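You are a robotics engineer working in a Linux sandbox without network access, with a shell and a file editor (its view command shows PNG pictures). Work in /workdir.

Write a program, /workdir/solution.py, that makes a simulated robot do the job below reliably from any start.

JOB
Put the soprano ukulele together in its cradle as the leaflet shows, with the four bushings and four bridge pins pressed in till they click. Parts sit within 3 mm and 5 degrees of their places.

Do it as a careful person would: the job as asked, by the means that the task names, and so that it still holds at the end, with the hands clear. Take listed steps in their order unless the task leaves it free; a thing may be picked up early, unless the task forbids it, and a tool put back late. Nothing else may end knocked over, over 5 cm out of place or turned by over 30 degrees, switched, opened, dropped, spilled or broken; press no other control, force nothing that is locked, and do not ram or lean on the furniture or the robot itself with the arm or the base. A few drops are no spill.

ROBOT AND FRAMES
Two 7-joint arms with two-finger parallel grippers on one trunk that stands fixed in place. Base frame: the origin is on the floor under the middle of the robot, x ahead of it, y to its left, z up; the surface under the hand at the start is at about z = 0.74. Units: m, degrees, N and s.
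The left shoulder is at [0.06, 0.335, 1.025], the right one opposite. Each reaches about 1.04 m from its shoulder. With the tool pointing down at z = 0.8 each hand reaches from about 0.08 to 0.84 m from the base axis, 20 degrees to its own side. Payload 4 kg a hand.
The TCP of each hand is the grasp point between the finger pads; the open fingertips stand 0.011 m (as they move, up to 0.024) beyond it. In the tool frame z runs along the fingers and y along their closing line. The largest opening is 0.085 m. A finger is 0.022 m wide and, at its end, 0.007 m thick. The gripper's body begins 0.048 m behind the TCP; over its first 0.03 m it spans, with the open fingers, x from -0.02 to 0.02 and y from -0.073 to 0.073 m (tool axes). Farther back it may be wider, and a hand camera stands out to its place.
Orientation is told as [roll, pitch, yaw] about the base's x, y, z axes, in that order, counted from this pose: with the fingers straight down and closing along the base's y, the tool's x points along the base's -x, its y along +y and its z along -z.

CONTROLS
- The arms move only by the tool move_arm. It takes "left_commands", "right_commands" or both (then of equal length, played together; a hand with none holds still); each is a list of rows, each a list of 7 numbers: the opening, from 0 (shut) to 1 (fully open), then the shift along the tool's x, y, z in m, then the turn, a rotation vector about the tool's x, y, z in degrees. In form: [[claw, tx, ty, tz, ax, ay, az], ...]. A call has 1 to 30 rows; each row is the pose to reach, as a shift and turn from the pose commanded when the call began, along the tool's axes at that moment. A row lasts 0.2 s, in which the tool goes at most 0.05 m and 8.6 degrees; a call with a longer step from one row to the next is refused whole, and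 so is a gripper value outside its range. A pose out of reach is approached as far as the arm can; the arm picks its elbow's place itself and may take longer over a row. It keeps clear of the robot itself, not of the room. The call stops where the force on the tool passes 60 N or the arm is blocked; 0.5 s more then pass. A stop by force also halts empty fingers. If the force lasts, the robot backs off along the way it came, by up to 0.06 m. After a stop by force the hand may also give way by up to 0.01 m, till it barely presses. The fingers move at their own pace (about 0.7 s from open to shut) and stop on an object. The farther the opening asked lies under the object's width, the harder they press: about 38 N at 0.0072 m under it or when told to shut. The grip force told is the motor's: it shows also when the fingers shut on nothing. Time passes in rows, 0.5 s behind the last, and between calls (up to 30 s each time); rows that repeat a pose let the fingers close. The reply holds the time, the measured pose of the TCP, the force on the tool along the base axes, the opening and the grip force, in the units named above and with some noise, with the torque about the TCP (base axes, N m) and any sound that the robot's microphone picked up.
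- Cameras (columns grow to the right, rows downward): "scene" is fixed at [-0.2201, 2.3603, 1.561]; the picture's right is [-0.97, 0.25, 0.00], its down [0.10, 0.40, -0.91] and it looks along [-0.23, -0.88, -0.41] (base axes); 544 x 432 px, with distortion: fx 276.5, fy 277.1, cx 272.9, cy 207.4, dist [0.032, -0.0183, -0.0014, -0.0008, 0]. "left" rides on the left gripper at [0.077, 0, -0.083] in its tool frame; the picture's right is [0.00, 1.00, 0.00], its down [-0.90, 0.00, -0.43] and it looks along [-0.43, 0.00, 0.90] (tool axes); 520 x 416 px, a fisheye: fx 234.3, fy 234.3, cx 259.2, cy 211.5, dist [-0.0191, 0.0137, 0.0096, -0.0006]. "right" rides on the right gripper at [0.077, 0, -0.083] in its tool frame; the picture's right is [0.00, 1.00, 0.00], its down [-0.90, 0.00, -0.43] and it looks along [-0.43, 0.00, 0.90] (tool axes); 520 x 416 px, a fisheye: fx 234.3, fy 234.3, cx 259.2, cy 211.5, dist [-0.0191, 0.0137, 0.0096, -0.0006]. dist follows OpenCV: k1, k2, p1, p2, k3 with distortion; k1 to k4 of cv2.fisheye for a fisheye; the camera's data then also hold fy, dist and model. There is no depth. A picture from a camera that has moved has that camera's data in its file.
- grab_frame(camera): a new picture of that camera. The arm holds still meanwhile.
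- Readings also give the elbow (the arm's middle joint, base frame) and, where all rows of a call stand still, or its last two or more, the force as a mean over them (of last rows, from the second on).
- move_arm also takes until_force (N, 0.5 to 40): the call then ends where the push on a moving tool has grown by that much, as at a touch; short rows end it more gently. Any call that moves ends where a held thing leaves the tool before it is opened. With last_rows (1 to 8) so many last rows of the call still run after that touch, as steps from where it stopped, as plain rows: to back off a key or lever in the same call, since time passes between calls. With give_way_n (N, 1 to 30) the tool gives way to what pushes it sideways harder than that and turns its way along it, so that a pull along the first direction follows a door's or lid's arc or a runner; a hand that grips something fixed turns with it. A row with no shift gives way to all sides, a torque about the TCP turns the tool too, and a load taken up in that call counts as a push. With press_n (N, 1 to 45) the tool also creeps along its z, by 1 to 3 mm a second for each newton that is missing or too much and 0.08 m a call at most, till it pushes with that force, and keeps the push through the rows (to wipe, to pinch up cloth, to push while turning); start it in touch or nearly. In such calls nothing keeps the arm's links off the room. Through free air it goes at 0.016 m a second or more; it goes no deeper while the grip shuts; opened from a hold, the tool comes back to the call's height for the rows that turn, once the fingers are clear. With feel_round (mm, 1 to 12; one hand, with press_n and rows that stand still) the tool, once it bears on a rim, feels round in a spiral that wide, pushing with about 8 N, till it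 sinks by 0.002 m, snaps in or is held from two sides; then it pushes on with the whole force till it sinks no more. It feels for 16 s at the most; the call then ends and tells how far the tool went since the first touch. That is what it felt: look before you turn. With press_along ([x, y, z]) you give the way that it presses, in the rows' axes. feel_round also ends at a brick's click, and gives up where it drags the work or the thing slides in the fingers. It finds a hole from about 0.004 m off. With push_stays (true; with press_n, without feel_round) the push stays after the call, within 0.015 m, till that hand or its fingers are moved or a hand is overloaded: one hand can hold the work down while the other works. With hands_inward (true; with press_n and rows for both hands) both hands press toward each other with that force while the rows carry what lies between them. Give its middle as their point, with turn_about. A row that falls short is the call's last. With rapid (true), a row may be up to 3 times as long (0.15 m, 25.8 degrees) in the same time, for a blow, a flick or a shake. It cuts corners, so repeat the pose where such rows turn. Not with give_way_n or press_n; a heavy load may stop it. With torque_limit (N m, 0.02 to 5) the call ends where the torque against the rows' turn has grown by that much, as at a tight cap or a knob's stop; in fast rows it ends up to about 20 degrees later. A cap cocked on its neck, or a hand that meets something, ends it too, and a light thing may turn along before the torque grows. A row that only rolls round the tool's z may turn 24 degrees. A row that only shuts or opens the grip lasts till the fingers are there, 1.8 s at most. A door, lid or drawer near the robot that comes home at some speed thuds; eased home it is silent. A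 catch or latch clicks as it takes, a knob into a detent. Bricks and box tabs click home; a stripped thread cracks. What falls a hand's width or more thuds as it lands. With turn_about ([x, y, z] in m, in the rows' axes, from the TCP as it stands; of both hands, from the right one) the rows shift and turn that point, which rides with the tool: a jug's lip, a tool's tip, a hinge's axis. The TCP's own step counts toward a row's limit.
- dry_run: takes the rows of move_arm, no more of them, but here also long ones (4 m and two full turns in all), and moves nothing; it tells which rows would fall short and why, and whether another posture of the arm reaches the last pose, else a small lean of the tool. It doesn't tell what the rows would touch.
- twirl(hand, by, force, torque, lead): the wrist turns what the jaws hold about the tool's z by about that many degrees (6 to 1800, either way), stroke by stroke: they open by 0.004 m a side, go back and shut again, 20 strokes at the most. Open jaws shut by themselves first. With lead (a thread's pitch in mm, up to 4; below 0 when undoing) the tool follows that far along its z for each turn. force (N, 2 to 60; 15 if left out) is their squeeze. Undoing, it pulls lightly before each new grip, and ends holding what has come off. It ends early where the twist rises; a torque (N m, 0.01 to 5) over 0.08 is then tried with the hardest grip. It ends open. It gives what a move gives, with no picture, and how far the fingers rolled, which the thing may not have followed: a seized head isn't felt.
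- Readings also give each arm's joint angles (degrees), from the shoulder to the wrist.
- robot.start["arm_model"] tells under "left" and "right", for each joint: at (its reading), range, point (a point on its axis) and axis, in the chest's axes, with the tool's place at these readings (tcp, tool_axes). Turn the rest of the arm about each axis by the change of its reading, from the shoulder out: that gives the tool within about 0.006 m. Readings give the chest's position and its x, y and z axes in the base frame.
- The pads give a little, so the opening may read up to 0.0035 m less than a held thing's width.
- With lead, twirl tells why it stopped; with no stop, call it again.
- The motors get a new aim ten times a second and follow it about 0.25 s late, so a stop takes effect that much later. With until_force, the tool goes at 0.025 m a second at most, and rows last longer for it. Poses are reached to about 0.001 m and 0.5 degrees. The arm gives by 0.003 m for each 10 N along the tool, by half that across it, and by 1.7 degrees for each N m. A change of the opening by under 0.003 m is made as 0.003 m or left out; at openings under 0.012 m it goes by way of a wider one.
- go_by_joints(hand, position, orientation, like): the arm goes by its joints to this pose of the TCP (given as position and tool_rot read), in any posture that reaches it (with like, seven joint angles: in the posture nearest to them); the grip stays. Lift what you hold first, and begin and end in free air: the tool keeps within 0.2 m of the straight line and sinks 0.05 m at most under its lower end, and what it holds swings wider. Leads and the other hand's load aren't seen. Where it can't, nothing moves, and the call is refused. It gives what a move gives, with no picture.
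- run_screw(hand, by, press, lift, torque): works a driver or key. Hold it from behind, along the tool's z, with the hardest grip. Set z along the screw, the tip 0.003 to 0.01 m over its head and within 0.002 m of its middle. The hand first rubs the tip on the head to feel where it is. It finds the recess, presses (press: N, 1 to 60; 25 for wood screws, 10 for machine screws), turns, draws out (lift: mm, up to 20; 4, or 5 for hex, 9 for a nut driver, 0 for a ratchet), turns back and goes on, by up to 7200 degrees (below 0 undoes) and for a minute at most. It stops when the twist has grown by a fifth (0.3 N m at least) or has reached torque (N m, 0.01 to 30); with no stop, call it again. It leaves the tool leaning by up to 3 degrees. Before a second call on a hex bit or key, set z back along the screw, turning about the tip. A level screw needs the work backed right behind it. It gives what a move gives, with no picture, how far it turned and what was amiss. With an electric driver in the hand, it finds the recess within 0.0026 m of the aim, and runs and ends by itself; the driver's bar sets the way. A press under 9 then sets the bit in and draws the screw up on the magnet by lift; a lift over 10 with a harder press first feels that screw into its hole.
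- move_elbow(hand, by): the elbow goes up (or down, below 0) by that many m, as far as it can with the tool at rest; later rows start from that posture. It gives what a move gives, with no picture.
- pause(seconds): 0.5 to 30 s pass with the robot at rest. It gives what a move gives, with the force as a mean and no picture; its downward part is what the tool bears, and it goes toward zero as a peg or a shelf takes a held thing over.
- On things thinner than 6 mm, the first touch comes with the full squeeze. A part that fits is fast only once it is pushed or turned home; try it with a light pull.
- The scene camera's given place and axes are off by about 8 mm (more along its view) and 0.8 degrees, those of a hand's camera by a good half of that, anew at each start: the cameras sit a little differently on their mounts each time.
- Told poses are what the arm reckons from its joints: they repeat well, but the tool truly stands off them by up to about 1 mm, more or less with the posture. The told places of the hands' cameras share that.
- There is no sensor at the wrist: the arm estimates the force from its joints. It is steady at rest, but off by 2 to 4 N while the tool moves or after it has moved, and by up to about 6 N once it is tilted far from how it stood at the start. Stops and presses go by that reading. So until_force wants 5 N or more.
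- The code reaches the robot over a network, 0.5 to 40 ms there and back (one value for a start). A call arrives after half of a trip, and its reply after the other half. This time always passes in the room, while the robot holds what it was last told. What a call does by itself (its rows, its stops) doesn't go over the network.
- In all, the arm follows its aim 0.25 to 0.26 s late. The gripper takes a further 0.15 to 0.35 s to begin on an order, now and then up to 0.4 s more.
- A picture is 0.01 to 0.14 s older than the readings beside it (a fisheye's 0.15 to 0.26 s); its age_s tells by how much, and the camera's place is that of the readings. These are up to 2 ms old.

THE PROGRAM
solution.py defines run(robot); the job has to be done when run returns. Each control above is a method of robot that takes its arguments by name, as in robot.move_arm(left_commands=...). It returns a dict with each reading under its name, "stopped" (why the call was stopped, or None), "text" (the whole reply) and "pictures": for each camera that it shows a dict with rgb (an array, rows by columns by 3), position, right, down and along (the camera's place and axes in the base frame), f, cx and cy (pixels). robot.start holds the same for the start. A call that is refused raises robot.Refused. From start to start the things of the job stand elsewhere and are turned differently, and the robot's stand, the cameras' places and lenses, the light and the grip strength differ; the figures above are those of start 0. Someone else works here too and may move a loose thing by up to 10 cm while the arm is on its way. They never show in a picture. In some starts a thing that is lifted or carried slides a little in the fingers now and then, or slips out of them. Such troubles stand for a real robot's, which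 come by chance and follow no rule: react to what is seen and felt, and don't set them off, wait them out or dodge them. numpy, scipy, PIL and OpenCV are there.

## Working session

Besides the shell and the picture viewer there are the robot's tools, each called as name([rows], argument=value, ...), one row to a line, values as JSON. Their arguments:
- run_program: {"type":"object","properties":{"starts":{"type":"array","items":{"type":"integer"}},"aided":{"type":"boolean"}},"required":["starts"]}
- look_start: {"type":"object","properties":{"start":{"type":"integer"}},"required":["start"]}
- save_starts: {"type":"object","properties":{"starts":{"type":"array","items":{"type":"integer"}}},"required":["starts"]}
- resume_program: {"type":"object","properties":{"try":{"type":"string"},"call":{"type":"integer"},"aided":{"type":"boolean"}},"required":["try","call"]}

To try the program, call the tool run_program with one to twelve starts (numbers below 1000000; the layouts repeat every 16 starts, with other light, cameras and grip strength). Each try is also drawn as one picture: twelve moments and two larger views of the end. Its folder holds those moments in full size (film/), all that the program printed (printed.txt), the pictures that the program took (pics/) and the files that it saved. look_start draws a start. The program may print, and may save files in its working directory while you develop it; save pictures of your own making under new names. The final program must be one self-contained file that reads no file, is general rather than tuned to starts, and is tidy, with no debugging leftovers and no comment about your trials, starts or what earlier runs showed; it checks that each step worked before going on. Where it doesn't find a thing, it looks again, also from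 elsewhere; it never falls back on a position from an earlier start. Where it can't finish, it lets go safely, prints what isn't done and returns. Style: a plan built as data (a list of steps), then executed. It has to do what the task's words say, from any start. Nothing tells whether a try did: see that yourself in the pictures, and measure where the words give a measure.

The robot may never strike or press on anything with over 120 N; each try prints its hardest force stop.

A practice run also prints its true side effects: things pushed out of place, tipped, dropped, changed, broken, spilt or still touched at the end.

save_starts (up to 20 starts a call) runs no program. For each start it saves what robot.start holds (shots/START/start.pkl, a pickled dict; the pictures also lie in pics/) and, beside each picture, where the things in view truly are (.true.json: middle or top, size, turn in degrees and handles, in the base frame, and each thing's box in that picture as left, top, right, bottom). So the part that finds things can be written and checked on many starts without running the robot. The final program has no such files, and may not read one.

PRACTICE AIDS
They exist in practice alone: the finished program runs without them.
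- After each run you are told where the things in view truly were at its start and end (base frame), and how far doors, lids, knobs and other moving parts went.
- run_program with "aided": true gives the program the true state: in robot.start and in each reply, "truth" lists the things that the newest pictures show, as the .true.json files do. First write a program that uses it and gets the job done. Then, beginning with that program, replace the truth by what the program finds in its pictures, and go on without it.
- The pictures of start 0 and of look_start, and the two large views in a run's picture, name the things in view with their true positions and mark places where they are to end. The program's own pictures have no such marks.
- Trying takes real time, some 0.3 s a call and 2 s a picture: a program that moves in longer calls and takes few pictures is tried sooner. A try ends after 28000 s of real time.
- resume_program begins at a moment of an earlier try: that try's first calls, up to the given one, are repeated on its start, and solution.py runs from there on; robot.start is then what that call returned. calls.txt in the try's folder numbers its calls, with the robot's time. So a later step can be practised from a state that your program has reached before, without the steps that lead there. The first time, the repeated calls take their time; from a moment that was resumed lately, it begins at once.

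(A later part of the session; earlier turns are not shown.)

View /workdir/v/a.png

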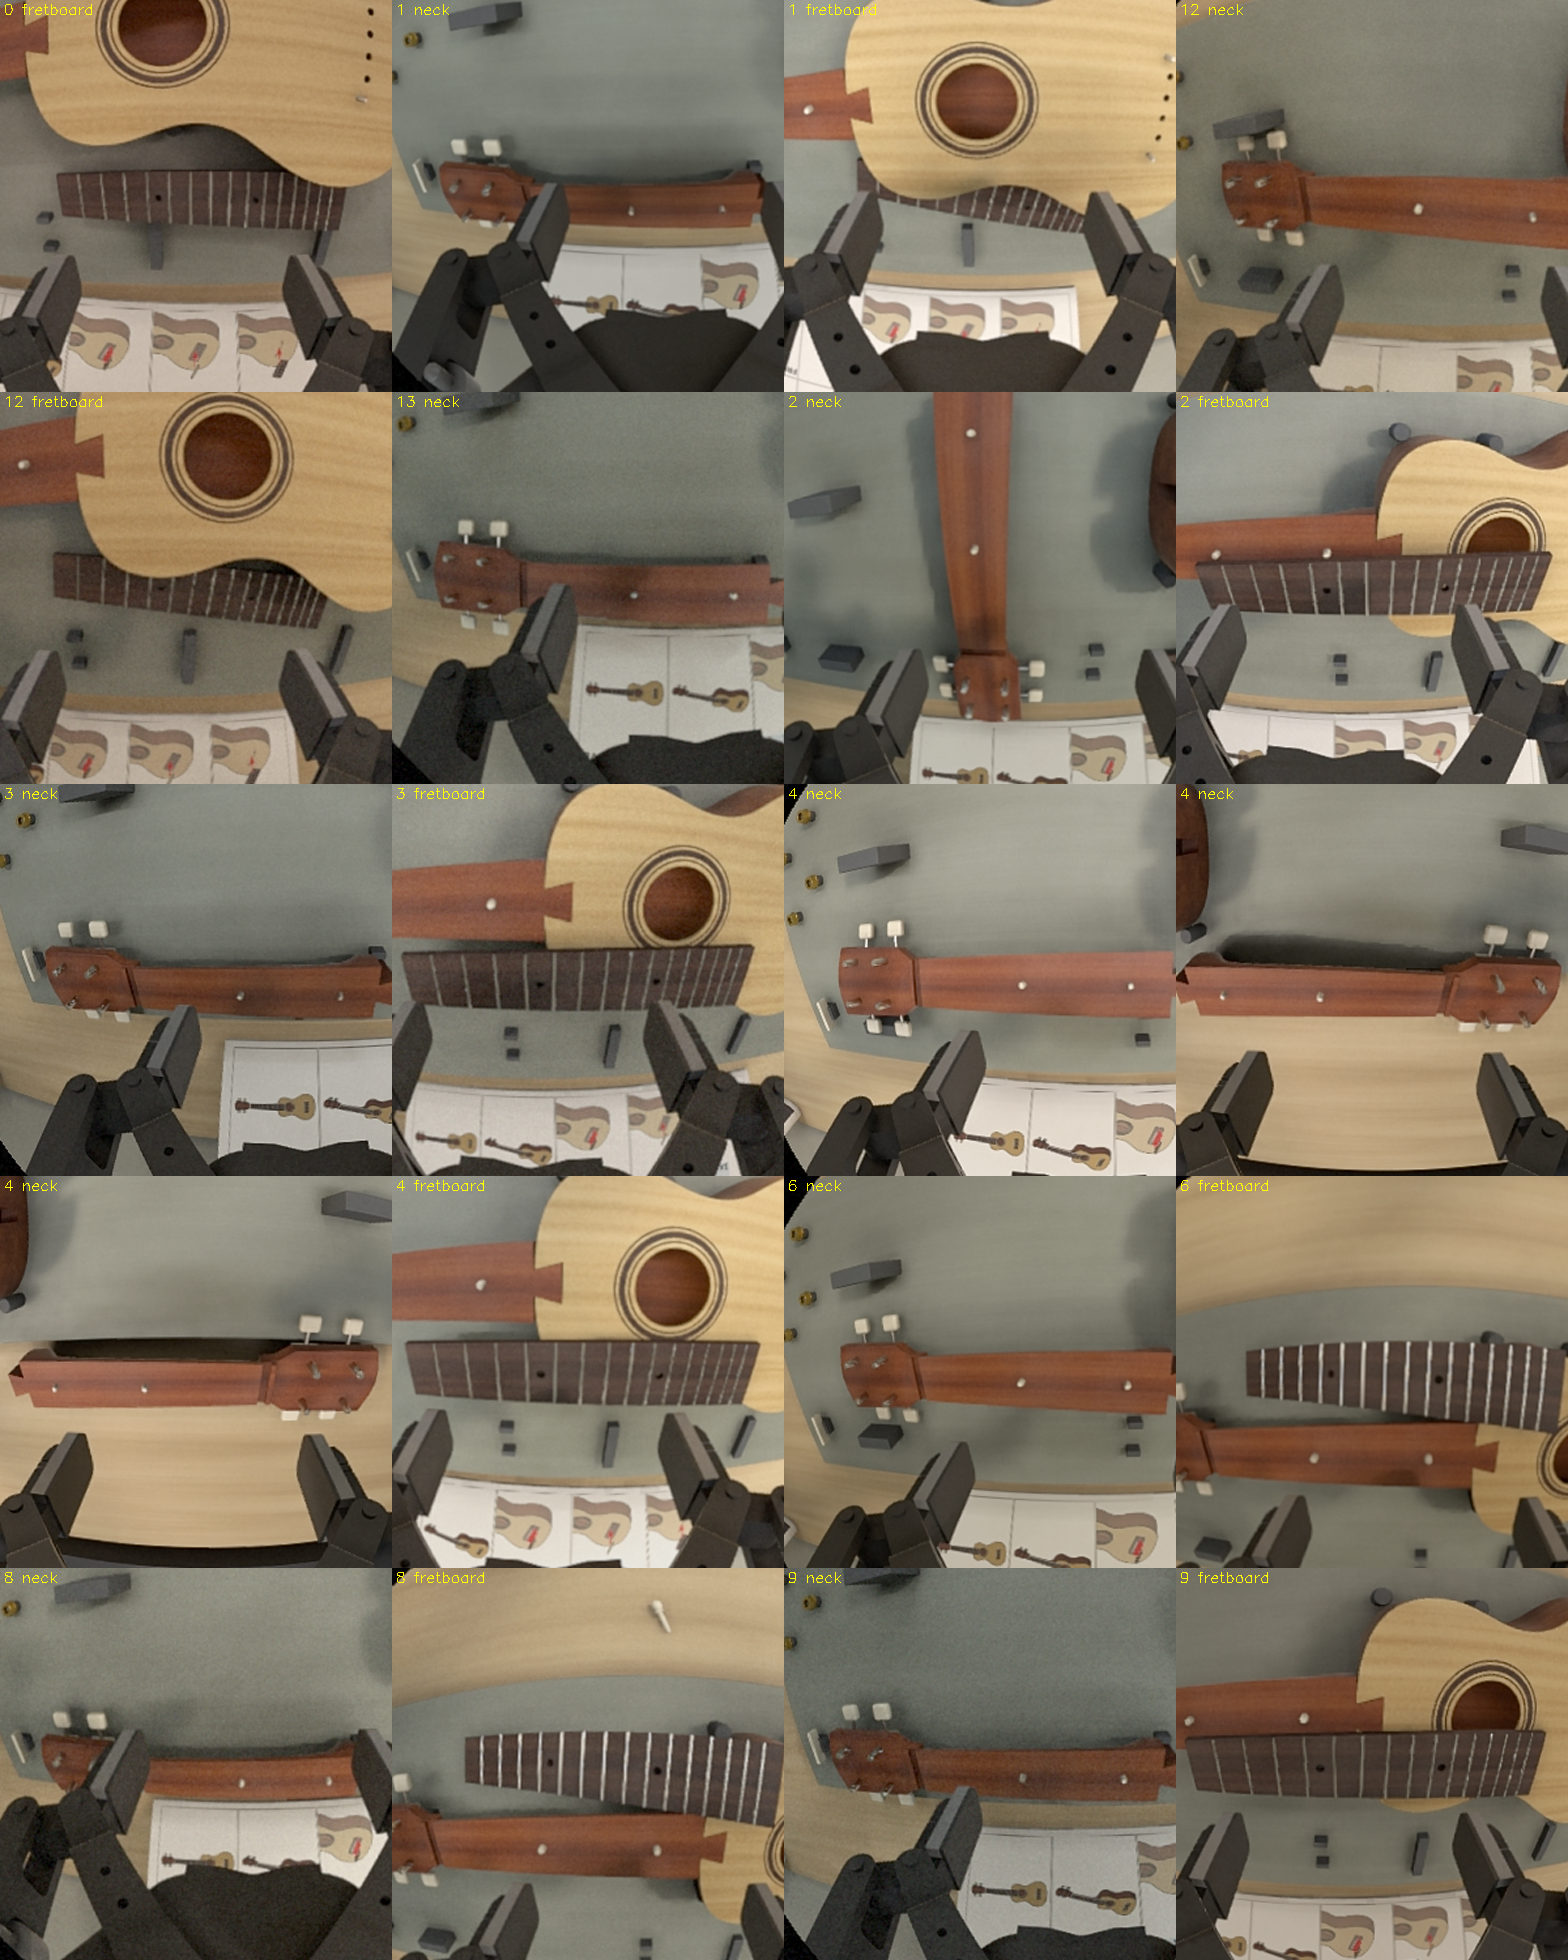

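```bash
cd /workdir; cat src/10_geometry.py src/20_vision.py
```

```text
import copy
import re
from collections import namedtuple
from contextlib import suppress
from dataclasses import dataclass, field, replace
from functools import cached_property, reduce
from itertools import combinations, product

import cv2
import numpy as np
from scipy import ndimage, optimize
from scipy.spatial.transform import Rotation


# ---------------------------------------------------------------- geometry

X, Y, Z = np.eye(3)


def pose(position=(0, 0, 0), rotation=np.eye(3)):
    T = np.eye(4)
    T[:3, :3], T[:3, 3] = rotation, position
    return T


def shift(x=0.0, y=0.0, z=0.0):
    return pose((x, y, z))


def turn(axis, degrees):
    """A turn about a unit axis through the origin."""
    a = np.radians(degrees)
    K = np.array([[0, -axis[2], axis[1]], [axis[2], 0, -axis[0]], [-axis[1], axis[0], 0]])
    return pose(rotation=np.eye(3) + np.sin(a) * K + (1 - np.cos(a)) * K @ K)


def nudge(six):
    """The pose given by a shift and a rotation vector in degrees."""
    return pose(six[:3], Rotation.from_rotvec(six[3:6], degrees=True).as_matrix())


def as_six(T):
    return np.r_[T[:3, 3], Rotation.from_matrix(T[:3, :3]).as_rotvec(degrees=True)]


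def inv(T):
    return pose(-T[:3, :3].T @ T[:3, 3], T[:3, :3].T)


def apply(T, points):
    return np.asarray(points, float) @ T[:3, :3].T + T[:3, 3]


def norm(vectors):
    return np.sqrt(np.einsum("...i,...i", vectors, vectors))


def unit(vectors):
    return vectors / (norm(vectors)[..., None] + 1e-12)


def angle_between(a, b):
    return np.degrees(np.arccos(np.clip(unit(a) @ unit(b), -1, 1)))


def heading(vector):
    return np.degrees(np.arctan2(vector[1], vector[0]))


def gap_between(A, B):
    """How far apart two poses are: (millimetres, degrees)."""
    six = as_six(inv(A) @ B)
    return norm(six[:3]), norm(six[3:])


def roll_of(T):
    """The share of a turn that is about its own z, from -180 to 180 degrees."""
    return np.degrees(np.arctan2(T[1, 0] - T[0, 1], T[0, 0] + T[1, 1]))


def at_height(T, z):
    return shift(z=z - T[2, 3]) @ T


DOWN = turn(Y, 180)     # the tool pointing down, its camera on the robot's side


# ---------------------------------------------------------------- pictures and edge fitting

# Mixes of red, green and blue in which one material stands out from its surroundings.
GREY = (0.33, 0.34, 0.33)
RED = (1.0, 0.0, 0.0)
GREEN = (0.0, 1.0, 0.0)
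BONE = (0.0, 0.0, 1.0)
WOOD = (0.85, -1.0, 0.0)
ROSEWOOD = (1.7, -2.2, 0.0)
BRASS = (-0.15, 1.0, -1.0)

# Kinds of edge: the mix rises or falls outward, or is a thin bright or dark line.
RISE, FALL, BRIGHT_LINE, DARK_LINE = 1, -1, 2, -2

Edges = namedtuple("Edges", "points along outward mix kind")


@dataclass(eq=False)
class Solid:
    """A convex solid, and the kind of edge that it makes against its background, if it makes any."""
    corners: np.ndarray
    mix: tuple = None
    kind: int = FALL


def fingertip(gap):
    """How far the fingertips stand beyond the TCP at an opening."""
    return np.sqrt(57.5 ** 2 - (gap / 2 - 5.5) ** 2) - 33.15


def hand_blocks(gap):
    """Boxes, in the tool's frame, round the parts of the hand that its camera sees: (low, high)."""
    tip, half = fingertip(gap), gap / 2
    blocks = [((-22, -78, -200), (22, 78, -54))]
    for near, inner, outer, back in ((10, half + 0.3, half + 9, 0), (9, half + 8, half + 15, 5),
                                     (14, half, 78, 44), (20, min(half, 28), 78, 56)):
        blocks += [((-12, inner, -200), (near, outer, tip - back)), ((-12, -outer, -200), (near, -inner, tip - back))]
    return np.array(blocks)


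class View:
    """A picture from a hand's fisheye camera, with the place it was taken from."""

    def __init__(self, picture, hand):
        self.hand, self.gap = hand, hand.gap
        self.rgb = np.asarray(picture["rgb"], np.float32)
        axes = np.array([picture["right"], picture["down"], picture["along"]], float).T
        self.told = pose(np.array(picture["position"]) * 1000, Rotation.from_matrix(axes).as_matrix())
        self.focal = np.array([picture["f"], picture.get("fy", picture["f"])])
        self.centre = np.array([picture["cx"], picture["cy"]])
        self.bend = np.r_[np.array(picture["dist"])[3::-1], 1]
        self.mixes = {}
        self.hidden = np.zeros(self.rgb.shape[:2], np.uint8)

    @property
    def tool(self):
        return self.told @ inv(self.hand.told_mount)

    @property
    def camera(self):
        return self.tool @ self.hand.mount

    def lens(self, points):
        """Pixels of points given in the camera's frame."""
        radius = norm(points[..., :2]) + 1e-9
        angle = np.arctan2(radius, points[..., 2])
        bent = angle * np.polyval(self.bend, angle ** 2)
        return points[..., :2] * (bent / radius)[..., None] * self.focal + self.centre

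    def pixels(self, points):
        return self.lens(apply(inv(self.camera), points))

    def rays(self, px):
        """The directions, in the room, in which some pixels look."""
        flat = (np.asarray(px, float) - self.centre) / self.focal
        angle = bent = norm(flat)[..., None]
        for _ in range(6):
            angle = bent / np.polyval(self.bend, angle ** 2)
        return np.concatenate([unit(flat) * np.sin(angle), np.cos(angle)], -1) @ self.camera[:3, :3].T

    def sees(self, points, rim=6):
        """Which points, in the camera's frame, lie in the picture and not behind the hand."""
        px = self.lens(points)
        height, width = self.rgb.shape[:2]
        seen = (points[..., 2] > 0) & (norm(px - self.centre) < width / 2 - rim)
        seen &= (px[..., 1] > rim) & (px[..., 1] < height - rim)
        slopes = 1 / np.float32(np.moveaxis(points @ self.hand.mount[:3, :3].T + 1e-9, -1, 0))
        for block in np.float32(hand_blocks(self.gap) - self.hand.mount[:3, 3]):
            spans = [(low * slope, high * slope) for low, high, slope in zip(*block, slopes)]
            enter = reduce(np.maximum, (np.minimum(*span) for span in spans))
            leave = reduce(np.minimum, (np.maximum(*span) for span in spans))
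            seen &= (enter > leave) | (enter > 1)
        cells = np.clip(np.rint(px), 0, (width - 1, height - 1)).astype(int)
        return seen & (self.hidden[cells[..., 1], cells[..., 0]] == 0)

    def behind(self, solids):
        """The same picture, less what some convex solids hide; each is given by its corners."""
        view = copy.copy(self)
        view.hidden = self.hidden.copy()
        for corners in solids:
            ring = silhouette(corners, perspective(corners, self.camera[:3, 3]))
            border = np.linspace(ring, np.roll(ring, -1, 0), 8, axis=1).reshape(-1, 3)
            outline = [np.int32(self.pixels(border) * 16)]
            cv2.fillPoly(view.hidden, outline, 1, shift=4)
            cv2.polylines(view.hidden, outline, True, 1, 2, shift=4)
        return view

    def riding(self):
        """The same picture, with the tool's frame for the room."""
        view = copy.copy(self)
        view.told = self.hand.told_mount
        return view

    def sample(self, mix, px):
        if mix not in self.mixes:
            mixed = (self.rgb * self.hand.balance) @ np.array(mix)
            self.mixes[mix] = cv2.GaussianBlur(mixed, (0, 0), 0.6)
        return ndimage.map_coordinates(self.mixes[mix], [px[..., 1], px[..., 0]], order=1, mode="nearest")

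    def colours(self, points):
        """The colours at a grid of points of the room, and which of them are in sight."""
        local = apply(inv(self.camera), points)
        px = self.lens(local).astype(np.float32)
        colours = cv2.remap(self.rgb, px[..., 0], px[..., 1], cv2.INTER_LINEAR)
        return colours * self.hand.balance, self.sees(local)


@dataclass
class Shape:
    """What a thing looks like: convex solids give its outline, marks lie on its upper side."""
    solids: list = field(default_factory=list)
    marks: list = field(default_factory=list)
    spacing: float = 2.0

    @cached_property
    def corners(self):
        return np.vstack([solid.corners for solid in self.solids] or [mark.points for mark in self.marks])

    @cached_property
    def middle(self):
        return (self.corners.min(0) + self.corners.max(0)) / 2

    @cached_property
    def bulk(self):
        """A grid of points that fills the boxes round its solids."""
        grids = [np.meshgrid(*(np.linspace(low, high, int((high - low) / 6) + 2)
                               for low, high in zip(solid.corners.min(0), solid.corners.max(0))))
                 for solid in self.solids]
        return np.vstack([np.stack(grid, -1).reshape(-1, 3) for grid in grids])

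    def solids_at(self, place):
        return [apply(place, solid.corners) for solid in self.solids]

    def edges(self, eye):
        """The edges that show from a point given in the shape's frame."""
        return (self.marks if eye[2] > 0 else []) + self.outline(eye)

    def outline(self, eye):
        if not any(solid.mix for solid in self.solids):
            return []
        flat = perspective(self.corners, eye)
        rings = [silhouette(solid.corners, flat) for solid in self.solids]
        outlines, found = [flat(ring) for ring in rings], []
        for solid, ring in zip(self.solids, rings):
            if solid.mix is None:
                continue
            sides = np.roll(ring, -1, 0) - ring
            ends = np.cumsum(norm(sides))
            spots = np.arange(self.spacing / 2, ends[-1], self.spacing)
            side = np.searchsorted(ends, spots)
            along = unit(sides[side])
            points = ring[side] + sides[side] - along * (ends[side] - spots)[:, None]
            outward = unit(np.cross(along, points - eye))
            outward *= np.sign(((points - solid.corners.mean(0)) * outward).sum(1))[:, None]
            free = angle_sine(along, points - eye) > 0.35
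            beside = flat(points + 0.6 * outward)
            for other, outline in zip(rings, outlines):
                if other is not ring and (outline.max(0) > beside.min(0)).all() and (outline.min(0) < beside.max(0)).all():
                    free &= ~inside_convex(outline, beside)
            found.append(Edges(points[free], along[free], outward[free], solid.mix, solid.kind))
        return merged(found)


def perspective(corners, eye):
    """A function that flattens points as an eye sees them when it looks toward some corners."""
    ahead = unit(unit(corners - eye).mean(0))
    across = np.linalg.svd(ahead[None])[2][1:]
    return lambda points: (points - eye) @ across.T / np.maximum((points - eye) @ ahead, 1)[:, None]


def silhouette(corners, flat):
    return corners[cv2.convexHull(np.float32(flat(corners) * 1000), returnPoints=False)[:, 0]]


def merged(marks):
    """The same edges, those of one mix and kind joined."""
    kinds = dict.fromkeys((m.mix, m.kind) for m in marks)
    return [Edges(*(np.vstack([m[k] for m in marks if (m.mix, m.kind) == key]) for k in range(3)), *key)
            for key in kinds]


def angle_sine(a, b):
    return norm(np.cross(unit(a), unit(b)))


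def hull(points):
    """The outline of some points, seen from above."""
    return cv2.convexHull(np.float32(points[:, :2]).copy())[:, 0].astype(float)


def inside_convex(ring, points):
    sides, to = np.roll(ring, -1, 0) - ring, points[..., None, :] - ring
    turns = sides[:, 0] * to[..., 1] - sides[:, 1] * to[..., 0]
    return (turns > 0).all(-1) | (turns < 0).all(-1)


def match_edges(view, shape, place, reach):
    """Pairs the visible edge points of a shape with the picture's edges within reach (pixels).

    place is the shape's pose in the camera's frame. Returns the points, the pixels found for
    them, the directions searched and weights, which are zero where there is no edge.
    """
    found = [(np.zeros((0, 3)), np.zeros((0, 2)), np.zeros((0, 2)), np.zeros(0))]
    steps = np.arange(-reach - 2, reach + 2.01, 0.5)
    for edges in shape.edges(inv(place)[:3, 3]):
        seen = view.sees(apply(place, edges.points + 0.8 * edges.outward))
        if not seen.any():
            continue
        points = edges.points[seen]
        px, further, outside = (view.lens(apply(place, points + 0.1 * d))
                                for d in (0, edges.along[seen], edges.outward[seen]))
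        tangent = unit(further - px)
        normal = tangent[:, ::-1] * (-1, 1)
        normal *= np.sign((normal * (outside - px)).sum(1))[:, None]
        line = px[:, None] + steps[:, None] * normal[:, None]
        profile = np.mean([view.sample(edges.mix, line + k * tangent[:, None]) for k in (-1, 0, 1)], 0)
        if abs(edges.kind) == 1:
            answer = (profile[:, 5:-1] - profile[:, 1:-5]) * edges.kind / 2
        else:
            answer = (2 * profile[:, 3:-3] - profile[:, 6:] - profile[:, :-6]) * edges.kind / 4
        before, middle, after = answer[:, :-2], answer[:, 1:-1], answer[:, 2:]
        merit = np.where((middle >= before) & (middle > after), middle, 0)
        merit = merit * np.exp(-0.5 * (steps[4:-4] / (0.8 * reach)) ** 2)
        best = np.arange(len(points)), merit.argmax(1)
        a, b, c = before[best], middle[best], after[best]
        offset = steps[4:-4][best[1]] + 0.25 * np.clip((a - c) / np.minimum(a - 2 * b + c, -1e-6), -2, 2)
        weight = np.where(merit[best] > 1.2, np.minimum(b / 6, 1), 0)
        found.append((points, px + offset[:, None] * normal, normal, weight))
    return [np.concatenate(column) for column in zip(*found)]


def refine(sights, spread, reaches):
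    """Finds the parameters, near zero, that lay shapes onto the edges in their pictures.

    sights are (view, shape, place), place giving the shape's pose in the camera's frame for some
    parameters; spread says how far each parameter is expected from zero. Returns the parameters
    and, for each sight, how many edge points were in view and how many of them fit.
    """
    spread = np.maximum(np.array(spread, float), 1e-4)
    x, loose = np.zeros(len(spread)), np.flatnonzero(spread > 1e-3)

    def misfits(x):
        return [((view.lens(apply(place(x), points)) - px) * normal).sum(1)
                for (view, _, place), (points, px, normal, _) in zip(sights, matches)]

    for reach in reaches:
        matches = [match_edges(view, shape, place(x), reach) for view, shape, place in sights]
        strength = np.concatenate([m[3] for m in matches])
        misfit = np.concatenate(misfits(x))
        slopes = np.zeros((len(misfit), len(x)))
        for k in loose:
            slopes[:, k] = (np.concatenate(misfits(x + 0.01 * np.eye(len(x))[k])) - misfit) / 0.01
        step = np.zeros(len(x))
        for width in (0.8, 0.5, 0.3, 0.25, 0.25):
            weight = 3 * strength / (1 + ((misfit + slopes @ step) / (width * reach)) ** 2) ** 2
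            step = -np.linalg.solve(slopes.T @ (weight[:, None] * slopes) + np.diag(spread ** -2),
                                    slopes.T @ (weight * misfit) + x / spread ** 2)
        x = x + step
    return x, [(len(r), float((m[3] * (abs(r) < 0.8)).sum())) for r, m in zip(misfits(x), matches)]


Fit = namedtuple("Fit", "pose score scores")
NEAR, WIDE = (3, 2, 2), (8, 6, 4, 3, 2, 2)


def fit(views, shape, guess, spread, reaches=WIDE, axes=None):
    """The pose of a shape near a guess, and the share of its edges that the pictures confirm.

    spread holds the doubt in the guess: shifts along some axes, then turns about them. Unless
    given, these are the room's axes through the shape's middle.
    """
    if axes is None:
        axes = pose(apply(guess, shape.middle))
    local = inv(axes) @ guess
    sights = [(view, shape, lambda x, eye=inv(view.camera) @ axes: eye @ nudge(x) @ local) for view in views]
    x, counts = refine(sights, spread, reaches)
    seen, fitting = np.array(counts).T
    return Fit(axes @ nudge(x) @ local, fitting.sum() / max(seen.sum(), 16), fitting / np.maximum(seen, 16))


def best_fit(views, shape, guess, starts, *settings):
    """The best of the fits that begin at some shifts from a guess."""
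    fits = [fit(views, shape, guess @ start, *settings) for start in starts]
    best = max(fits, key=lambda found: found.score)
    return fits[0] if fits[0].score > best.score - 0.02 else fit(views, shape, best.pose, *settings)
```

```bash
cd /workdir; cat src/30_shapes.py src/33_kit.py
```

```text
# ---------------------------------------------------------------- the kit's shapes
# Every part has its own frame: x across the strings, y toward the tail, z up, origin on its top.

def line(a, b, count, mix, kind, trim=1.5):
    """Edge points from a to b in a level plane; outward is to the right of the way."""
    a, b = np.array(a, float), np.array(b, float)
    along = unit(b - a)
    points = np.linspace(a + trim * along, b - trim * along, count)
    return Edges(points, np.tile(along, (count, 1)), np.tile(np.cross(along, Z), (count, 1)), mix, kind)


def circle(x, y, radius, count, mix, kind, z=0.0):
    a = np.arange(count) * 2 * np.pi / count
    outward = np.c_[np.cos(a), np.sin(a), 0 * a]
    return Edges(radius * outward + (x, y, z), np.cross(Z, outward), outward, mix, kind)


def rectangle(x, y0, y1, mix, kind, count):
    return [line((-x, y0, 0), (x, y0, 0), count, mix, kind), line((x, y1, 0), (-x, y1, 0), count, mix, kind),
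            line((x, y0, 0), (x, y1, 0), 3, mix, kind, 0.9), line((-x, y1, 0), (-x, y0, 0), 3, mix, kind, 0.9)]


def mirrored(points):
    points = np.array(points, float)
    return np.vstack([points, points * (-1, 1, 1)])


def prism(half_outline, top, bottom):
    return mirrored([(x, y, z) for x, y in half_outline for z in (top, bottom)])


def rounded(sections):
    """A solid with a flat top through half ellipses, each given as (y, half width, depth)."""
    return mirrored([(width * np.cos(a), y, -depth * np.sin(a))
                     for y, width, depth in sections for a in np.radians(range(0, 91, 15))])


def lathed(profile, x=0.0, y=0.0):
    a = np.arange(24) * np.pi / 12
    return np.vstack([np.c_[x + r * np.cos(a), y + r * np.sin(a), z + 0 * a] for r, z in profile])


def tumbled(shape, degrees, marks=()):
    """A shape's solids turned about its x, with the origin in the middle of their new top."""
    corners = apply(turn(X, degrees), shape.corners)
    T = shift(0, -(corners[:, 1].min() + corners[:, 1].max()) / 2, -corners[:, 2].max()) @ turn(X, degrees)
    return Shape([replace(solid, corners=apply(T, solid.corners)) for solid in shape.solids], merged(marks), shape.spacing)


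def finger_shape(gap):
    """The outline of the open fingertips, in the tool's frame turned over."""
    marks, tip = [], fingertip(gap)
    for side in (-1, 1):
        inner, outer = side * gap / 2, side * (gap / 2 + 8.3)
        for a, b, outward, count in (((-8, inner, tip), (5, inner, tip), Z, 8),
                                     ((-11, inner, tip - 3), (-11, inner, tip - 19), -side * Y, 8),
                                     ((8.3, inner + 2 * side, tip), (8.3, outer - 2 * side, tip), Z, 3)):
            points = np.linspace(a, b, count)
            marks.append(Edges(apply(DOWN, points), apply(DOWN, np.tile(unit(points[1] - points[0]), (count, 1))),
                               apply(DOWN, np.tile(outward, (count, 1))), RED, RISE))
    return Shape(marks=merged(marks))


STRINGS = (-19.5, -6.5, 6.5, 19.5)
POSTS = [(x, y) for y in (-207.75, -242.8) for x in (16.15, -16.15)]

BODY_OUTLINE = [(0, -72.4), (20, -71.5), (40, -66), (53, -56), (59, -44), (61, -30), (58.6, -15), (53.6, 0),
                (50, 20), (52, 30), (59.6, 45), (69.4, 60), (77.4, 75), (83.4, 90), (84.5, 105), (82, 120),
                (74.6, 135), (65, 145), (52, 153), (34, 158), (0, 161)]
ROSETTE = [circle(0, 0, 21.75, 40, GREY, RISE), circle(0, 0, 24.9, 50, GREY, DARK_LINE),
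           circle(0, 0, 32.5, 60, GREY, DARK_LINE)]
MORTISE = [line((10.85, -58.85, 0), (-10.85, -58.85, 0), 10, GREY, RISE, 2),
           line((7.2, -72, 0), (10.85, -58.85, 0), 6, GREY, RISE, 2),
           line((-10.85, -58.85, 0), (-7.2, -72, 0), 6, GREY, RISE, 2)]
BODY_HOLES = [circle(x, 112, 2.03, 12, GREY, RISE) for x in STRINGS]
BODY = Shape(marks=merged(ROSETTE + MORTISE + BODY_HOLES))

NECK_SOLIDS = [
    Solid(rounded([(0, 21.05, 17), (-171.8, 17.3, 13.5)]), WOOD),
    Solid(mirrored([(6.4, 0, 0), (10.6, 13.95, 0), (3.7, 0, -39), (7.6, 12.5, -39)]), WOOD),
    Solid(rounded([(0, 21.05, 39), (-10, 20.8, 39), (-38, 20.2, 17)])),
    Solid(prism([(17.3, -171), (17.3, -184)], 0, -14)),
    Solid(prism([(17.3, -183), (25.75, -194.5), (28.6, -262.5), (13, -268.35), (0, -270.6)], -3.15, -13), WOOD),
]
NECK_KEYS = [Solid(prism([(47.5, y - 8), (47.5, y + 8)], -16, -24)) for _, y in POSTS[::2]]
NECK_DOWELS = [Solid(lathed([(1.8, 0), (1.8, 4.6), (1.1, 5.6)], 0, y)) for y in (-26.0, -92.8)]
NECK_POSTS = [Solid(lathed([(2.45, -3), (2.45, 11.6)], x, y)) for x, y in POSTS]
NECK = Shape(NECK_SOLIDS + NECK_KEYS + NECK_DOWELS + NECK_POSTS, spacing=3.0)
HEAD = Shape(NECK_SOLIDS[3:] + NECK_KEYS + NECK_POSTS,
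             merged([circle(x, y, 2.45, 20, WOOD, RISE, 11.6) for x, y in POSTS]), 2.5)

FRETS = [345 * (1 - 2 ** (-k / 12)) for k in range(1, 16)]
FRETBOARD = Shape([Solid(prism([(17.25, 0), (21.9, 211)], 0, -5), ROSEWOOD)],
                  merged([line((-14, y, 0.5), (14, y, 0.5), 6, GREY, BRIGHT_LINE) for y in FRETS]
                         + [circle(0, y, 2.1, 12, GREY, RISE) for y in (78.85, 145.6)]), 4.0)

SADDLE_SLOT = Shape(marks=merged(rectangle(27.5, -8.8, -5.1, RED, RISE, 14)))
BRIDGE = Shape([Solid(prism([(35.9, -12.85), (35.9, 12.85)], 0, -8), GREEN, RISE)],
               merged([circle(x, 5, 2.2, 10, RED, RISE) for x in STRINGS]
                      + [circle(x, 0, 2.0, 10, RED, RISE) for x in (-31, 31)] + SADDLE_SLOT.marks))


def bone_block(length, width, height):
    """A white block, of which the top is much brighter than the sides."""
    return Shape([Solid(prism([(length / 2, -width / 2), (length / 2, width / 2)], 0, -height))],
                 merged(rectangle(length / 2, -width / 2, width / 2, BONE, FALL, int(length / 2))))


def held_bone_block(length, width, height):
    """The same between the fingers, where its ends show against what it is held over."""
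    x, y = length / 2, width / 2
    return Shape(bone_block(length, width, height).solids,
                 merged([line((x, -y, -height), (x, y, -height), 9, BONE, FALL, 0.9),
                         line((-x, y, 0), (-x, -y, 0), 9, BONE, FALL, 0.9)]))


BUSHING = Shape([Solid(lathed([(5.75, 0), (5.75, -6)]), BRASS), Solid(lathed([(6.65, -5.3), (6.65, -6.9)]), BRASS)],
                [circle(0, 0, 3.05, 14, BRASS, RISE)], 1.0)

# A pin's origin is the middle of its ball; it points down.
PIN_LENGTH = 21.2
PIN_BALL = lathed([(3.45 * np.cos(a), 3.7 * np.sin(a)) for a in np.radians(range(-75, 91, 15))])
PIN = Shape([Solid(PIN_BALL, BONE), Solid(lathed([(2.9, -3.9), (2.9, -4.9)]), BONE),
             Solid(lathed([(1.85, -3), (1.55, -18.2), (0.9, -PIN_LENGTH)]), BONE)], spacing=0.8)
# In the fingers' shade its ball is darker than the body's top, and its point paler than the bridge.
HELD_PIN = Shape([Solid(PIN_BALL, RED, RISE), Solid(lathed([(3.45, 0), (3.45, -5)])),
                  Solid(lathed([(2.0, -3), (1.7, -19.4), (1.4, -20.8), (0.7, -21.6)]), GREY)], spacing=0.5)


# ---------------------------------------------------------------- the parts and the workboard

# Mixes of the logarithms of red, green and blue in which a material stands out in any light.
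PALE, YELLOW, REDDISH = (0, 0, 1), (0, 0.7, -0.7), (2.2, -2.8, 0.15)


def ring(radius, x, y, first):
    """Offsets (x, y, spin) at a point and round it."""
    return [(x, y, 0)] + [(x + radius * np.cos(a), y + radius * np.sin(a), 0)
                          for a in np.radians(first + np.array([0, 180, 60, 240, 120, 300]))]


def grid(xs, ys, spins, count):
    """So many offsets (x, y, spin) mixed from some values of each, which are given with the likeliest first."""
    return sorted(product(xs, ys, spins),
                  key=lambda o: 2 * xs.index(o[0]) + ys.index(o[1]) + 2 * spins.index(o[2]))[:count]


@dataclass(eq=False)
class Kind:
    """A kind of part: how it looks, how it may lie and how it is held."""
    name: str
    side: str               # the hand that fits it
    count: int
    shape: Shape
    tint: tuple
    grip: tuple             # x, y, z of the fingertips' middle and the yaw of the tool
    width: float            # between the fingers
    holders: tuple = ()     # where the workboard's holders take it, in the body's frame
    tip: float = 0.0        # how far it is tipped about its x when it is taken
    lyings: tuple = (0,)    # how far it may be tipped about its x when it lies about
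    period: int = 360       # the turn about its z that leaves it the same, 0 if any does
    least: float = 0.5      # the share of its edges that pictures have to confirm
    in_hand: Shape = None   # how it looks between the fingers, if that is different
    telltale: Shape = None  # edges that show only if it is the right way up
    glints: tuple = ()      # pale details that could be taken for small parts
    tries: tuple = (ring(1.1, 0, 0, 0),) * 2     # rounds of offsets at which it is tried in its place
    righted: "Kind" = None  # if it has toppled: what it becomes by a quarter turn that brings its y up

    @property
    def long(self):
        return np.ptp(self.shape.corners[:, 1]) > 100

    @property
    def slides(self):
        """Shifts along a part over which its looks change little."""
        if self.long:
            return [shift(y=y) for y in (0, -8, 8, -16, 16, -24, 24)]
        return [shift(x=x) for x in ((0, -7, 7, -13, 13) if np.ptp(self.shape.corners[:, 0]) > 30 else (0,))]

    @property
    def height_doubt(self):
        """How far its height may differ from that of lying flat on what is under it."""
        return 1.5 if self.long else 0.4

    @property
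    def thin(self):
        """Whether the fingertips have to go down to the floor for it."""
        return self.grip[2] + self.lying(self.tip)[2, 3] < 0.6

    @property
    def odds(self):
        """A bonus for fitting pictures the right way up, which is the likeliest."""
        return 0 if self.righted else 0.08

    @property
    def forms(self):
        """The ways in which it may stand, or have toppled."""
        return [kind for kind in KINDS + TOPPLED if kind.name == self.name]

    def lying(self, tip):
        """Its pose when it lies tipped on a floor, with its middle over the origin."""
        corners = apply(turn(X, tip), self.shape.corners)
        middle = (corners.min(0) + corners.max(0)) / 2
        return shift(-middle[0], -middle[1], -corners[:, 2].min()) @ turn(X, tip)

    def toppled(self, shape, depth, period):
        """The same part a quarter turn farther from upright; it is held with its next foot just out of the fingers."""
        return replace(self, shape=shape, grip=(0, shape.corners[:, 1].min() + 12.5, -depth, -90), period=period,
                       width=min(np.ptp(shape.corners[:, 0]), 72), holders=(), telltale=None, righted=self)


BODIES = Kind("body", None, 1, BODY, None, None, None)
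NECKS = Kind("neck", "right", 1, NECK, REDDISH, (0, -95, -14, -90), 38.0, [(144.8, -108.1, -15.1)], lyings=(0, 4),
             least=0.6, glints=[solid.corners for solid in NECK_KEYS + NECK_DOWELS + NECK_POSTS])
FRETBOARDS = Kind("fretboard", "left", 1, FRETBOARD, REDDISH, (0, 110, -4.3, 90), 40.0, [(152, -45.7, -40)],
                  least=0.55, glints=[prism([(21, y - 1), (21, y + 1)], 1, 0) for y in FRETS])
NUTS = Kind("nut", "right", 1, bone_block(34, 4.9, 11), PALE, (0, 0, -4.5, 180), 5.2, [(142, -425.6, -36.3)], period=180,
            in_hand=held_bone_block(34, 4.9, 11),
            tries=(grid([0], [-0.2, 0.25, -0.65, 0.7, -1.1], [0, 0.9, -0.9], 12),) * 2)
BUSHINGS = Kind("bushing", "right", 4, BUSHING, YELLOW, (0, 0, -4.5, 180), 12.3,
                [(-53, -390.6, -40.1), (-23, -435.6, -40.1), (7, -390.6, -40.1), (37, -435.6, -40.1)], period=0,
                tries=(ring(1.1, -0.5, 0, 180),) * 2)
BRIDGES = Kind("bridge", "left", 1, BRIDGE, REDDISH, (0, 0, -6.5, 180), 26.0, [(137, 239.4, -39.1)], least=0.35,
               telltale=SADDLE_SLOT)
SADDLES = Kind("saddle", "left", 1, bone_block(53.6, 2.9, 10), PALE, (0, 0, -4, 180), 3.2, [(-23, 199.4, -37.3)],
               period=180, in_hand=held_bone_block(53.6, 2.9, 10),
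               tries=(grid([-0.2, 0.6, -1], [0, 0.5, -0.5, 1, -1], [0, -0.7, 0.7], 24),) * 2)
PINS = Kind("pin", "left", 4, PIN, PALE, (0, -7, -3.6, 90), 7.0, tip=83, lyings=(83,), period=0, least=0.55,
            in_hand=HELD_PIN, tries=(ring(0.9, 0, 0.8, 90), ring(1.3, 0, 0.8, 0)))
KINDS = [NECKS, FRETBOARDS, BRIDGES, NUTS, SADDLES, BUSHINGS, PINS]

TOPPLED = [NUTS.toppled(bone_block(34, 11, 4.9), 4.5, 180), SADDLES.toppled(bone_block(53.6, 10, 2.9), 2.7, 180),
           BUSHINGS.toppled(tumbled(BUSHING, -90), 10, 360), BRIDGES.toppled(tumbled(BRIDGE, -90), 16, 360)]
TOPPLED += [TOPPLED[2].toppled(tumbled(BUSHING, 180, BUSHING.marks), 4.5, 0),
            TOPPLED[3].toppled(tumbled(BRIDGE, 180, [circle(x, -5, 2.2, 10, RED, RISE) for x in STRINGS]), 6.5, 360)]


@dataclass(eq=False)
class Part:
    """One part, and where it was last seen."""
    kind: Kind
    pose: np.ndarray
    fitted: bool = False
    sureness: float = 1.0

    @property
    def middle(self):
        return apply(self.pose, self.kind.shape.middle)

    def overlaps(self, other):
        """Whether both would be one and the same part."""
        return other.kind.name == self.kind.name and norm(other.middle - self.middle) < 0.8 * self.kind.forms[0].width


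def box(x0, x1, y0, y1):
    return np.array([(x0, y0), (x1, y0), (x1, y1), (x0, y1)], float)


def disc(radius, x=0.0, y=0.0):
    return lathed([(radius, 0)], x, y)[:, :2]


def both_sides(half_outline):
    return np.vstack([half_outline, np.array(half_outline)[::-1] * (-1, 1)])


# Outlines and heights, in the body's frame, of the workboard and what is fixed to it.
BOARD, TABLE = -55.2, -68.2
FIXTURES = [
    (box(-98.5, 202, -471, 288), BOARD),
    (both_sides(BODY_OUTLINE), 0),
    *[(disc(5.5, side * x, y), -35) for side in (-1, 1) for x, y in ((91.5, 107), (46, 162), (60.5, 10), (64, -46))],
    (box(-7, 7, -317, -276), -13.5),
    (box(138, 152, -350, -308), -28),
    *[(box(x - 4, x + 4, -106, -94), -47) for x in (131.5, 158.5)],
    *[(box(124, 180, y - 4, y + 4), -45) for y in (-13, 127)],
    (box(134, 150, -434, -417), -47),
    *[(disc(4, x, y), -47) for x, y, _ in BUSHINGS.holders],
    *[(box(x - 4, x + 4, 222, 257), -47) for x in (117, 157)],
    (box(-35, -11, 191, 208), -47),
    (box(-81.7, 54.3, 239, 259), -46.5),
]


# Ranges of x and y: the zone that is clear of the leaflet and the things beyond the workboard's ends, and a wider one.
WORKSPACE, TABLETOP = ((-280, 245), (-570, 460)), ((-400, 245), (-620, 575))


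class Relief:
    """A map of how high the workboard, its fixtures and some parts stand in a zone of the table."""

    CELL, CORNER, SIZE = 0.5, np.array([-320, -640]), np.array([1280, 2360])

    def __init__(self, board, parts, zone=WORKSPACE):
        self.board, self.parts, self.zone = board, parts, np.array(zone)
        outlines = list(FIXTURES)
        for part in parts:
            outlines += [(hull(corners), corners[:, 2].max())
                         for corners in part.kind.shape.solids_at(inv(board) @ part.pose)]
        self.heights = np.full(self.SIZE[::-1], TABLE, np.float32)
        for outline, top in sorted(outlines, key=lambda item: item[1]):
            cv2.fillPoly(self.heights, [np.int32((outline - self.CORNER) / self.CELL * 16)], float(top), shift=4)

    def under(self, points):
        """The height in the room of what lies under some points."""
        cells = np.rint((apply(inv(self.board), points)[..., :2] - self.CORNER) / self.CELL)
        cells = np.clip(cells, 0, self.SIZE - 1).astype(int)
        return self.heights[cells[..., 1], cells[..., 0]] + self.board[2, 3]

    def gap(self, points):
        """By how much the lowest of some points clears what is under it."""
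        return (points[..., 2] - self.under(points)).min(-1)

    def leaves_room(self, tool, opening):
        """Whether a hand would stand clear of everything, the leaflet behind the workboard included."""
        points = apply(tool, hand_underside(opening))
        x, _, z = apply(inv(self.board), points).T
        return self.gap(points) > -2 and (x < 226 + 0.4 * (z - TABLE)).all()

    def in_sight(self, eye, point):
        return self.gap(point + np.arange(8, 120)[:, None] * unit(eye - point)) > 0

    def covers(self, points):
        """Whether points lie in its zone."""
        flat = apply(inv(self.board), points)[..., :2]
        return ((self.zone[:, 0] < flat) & (flat < self.zone[:, 1])).all(-1)
```

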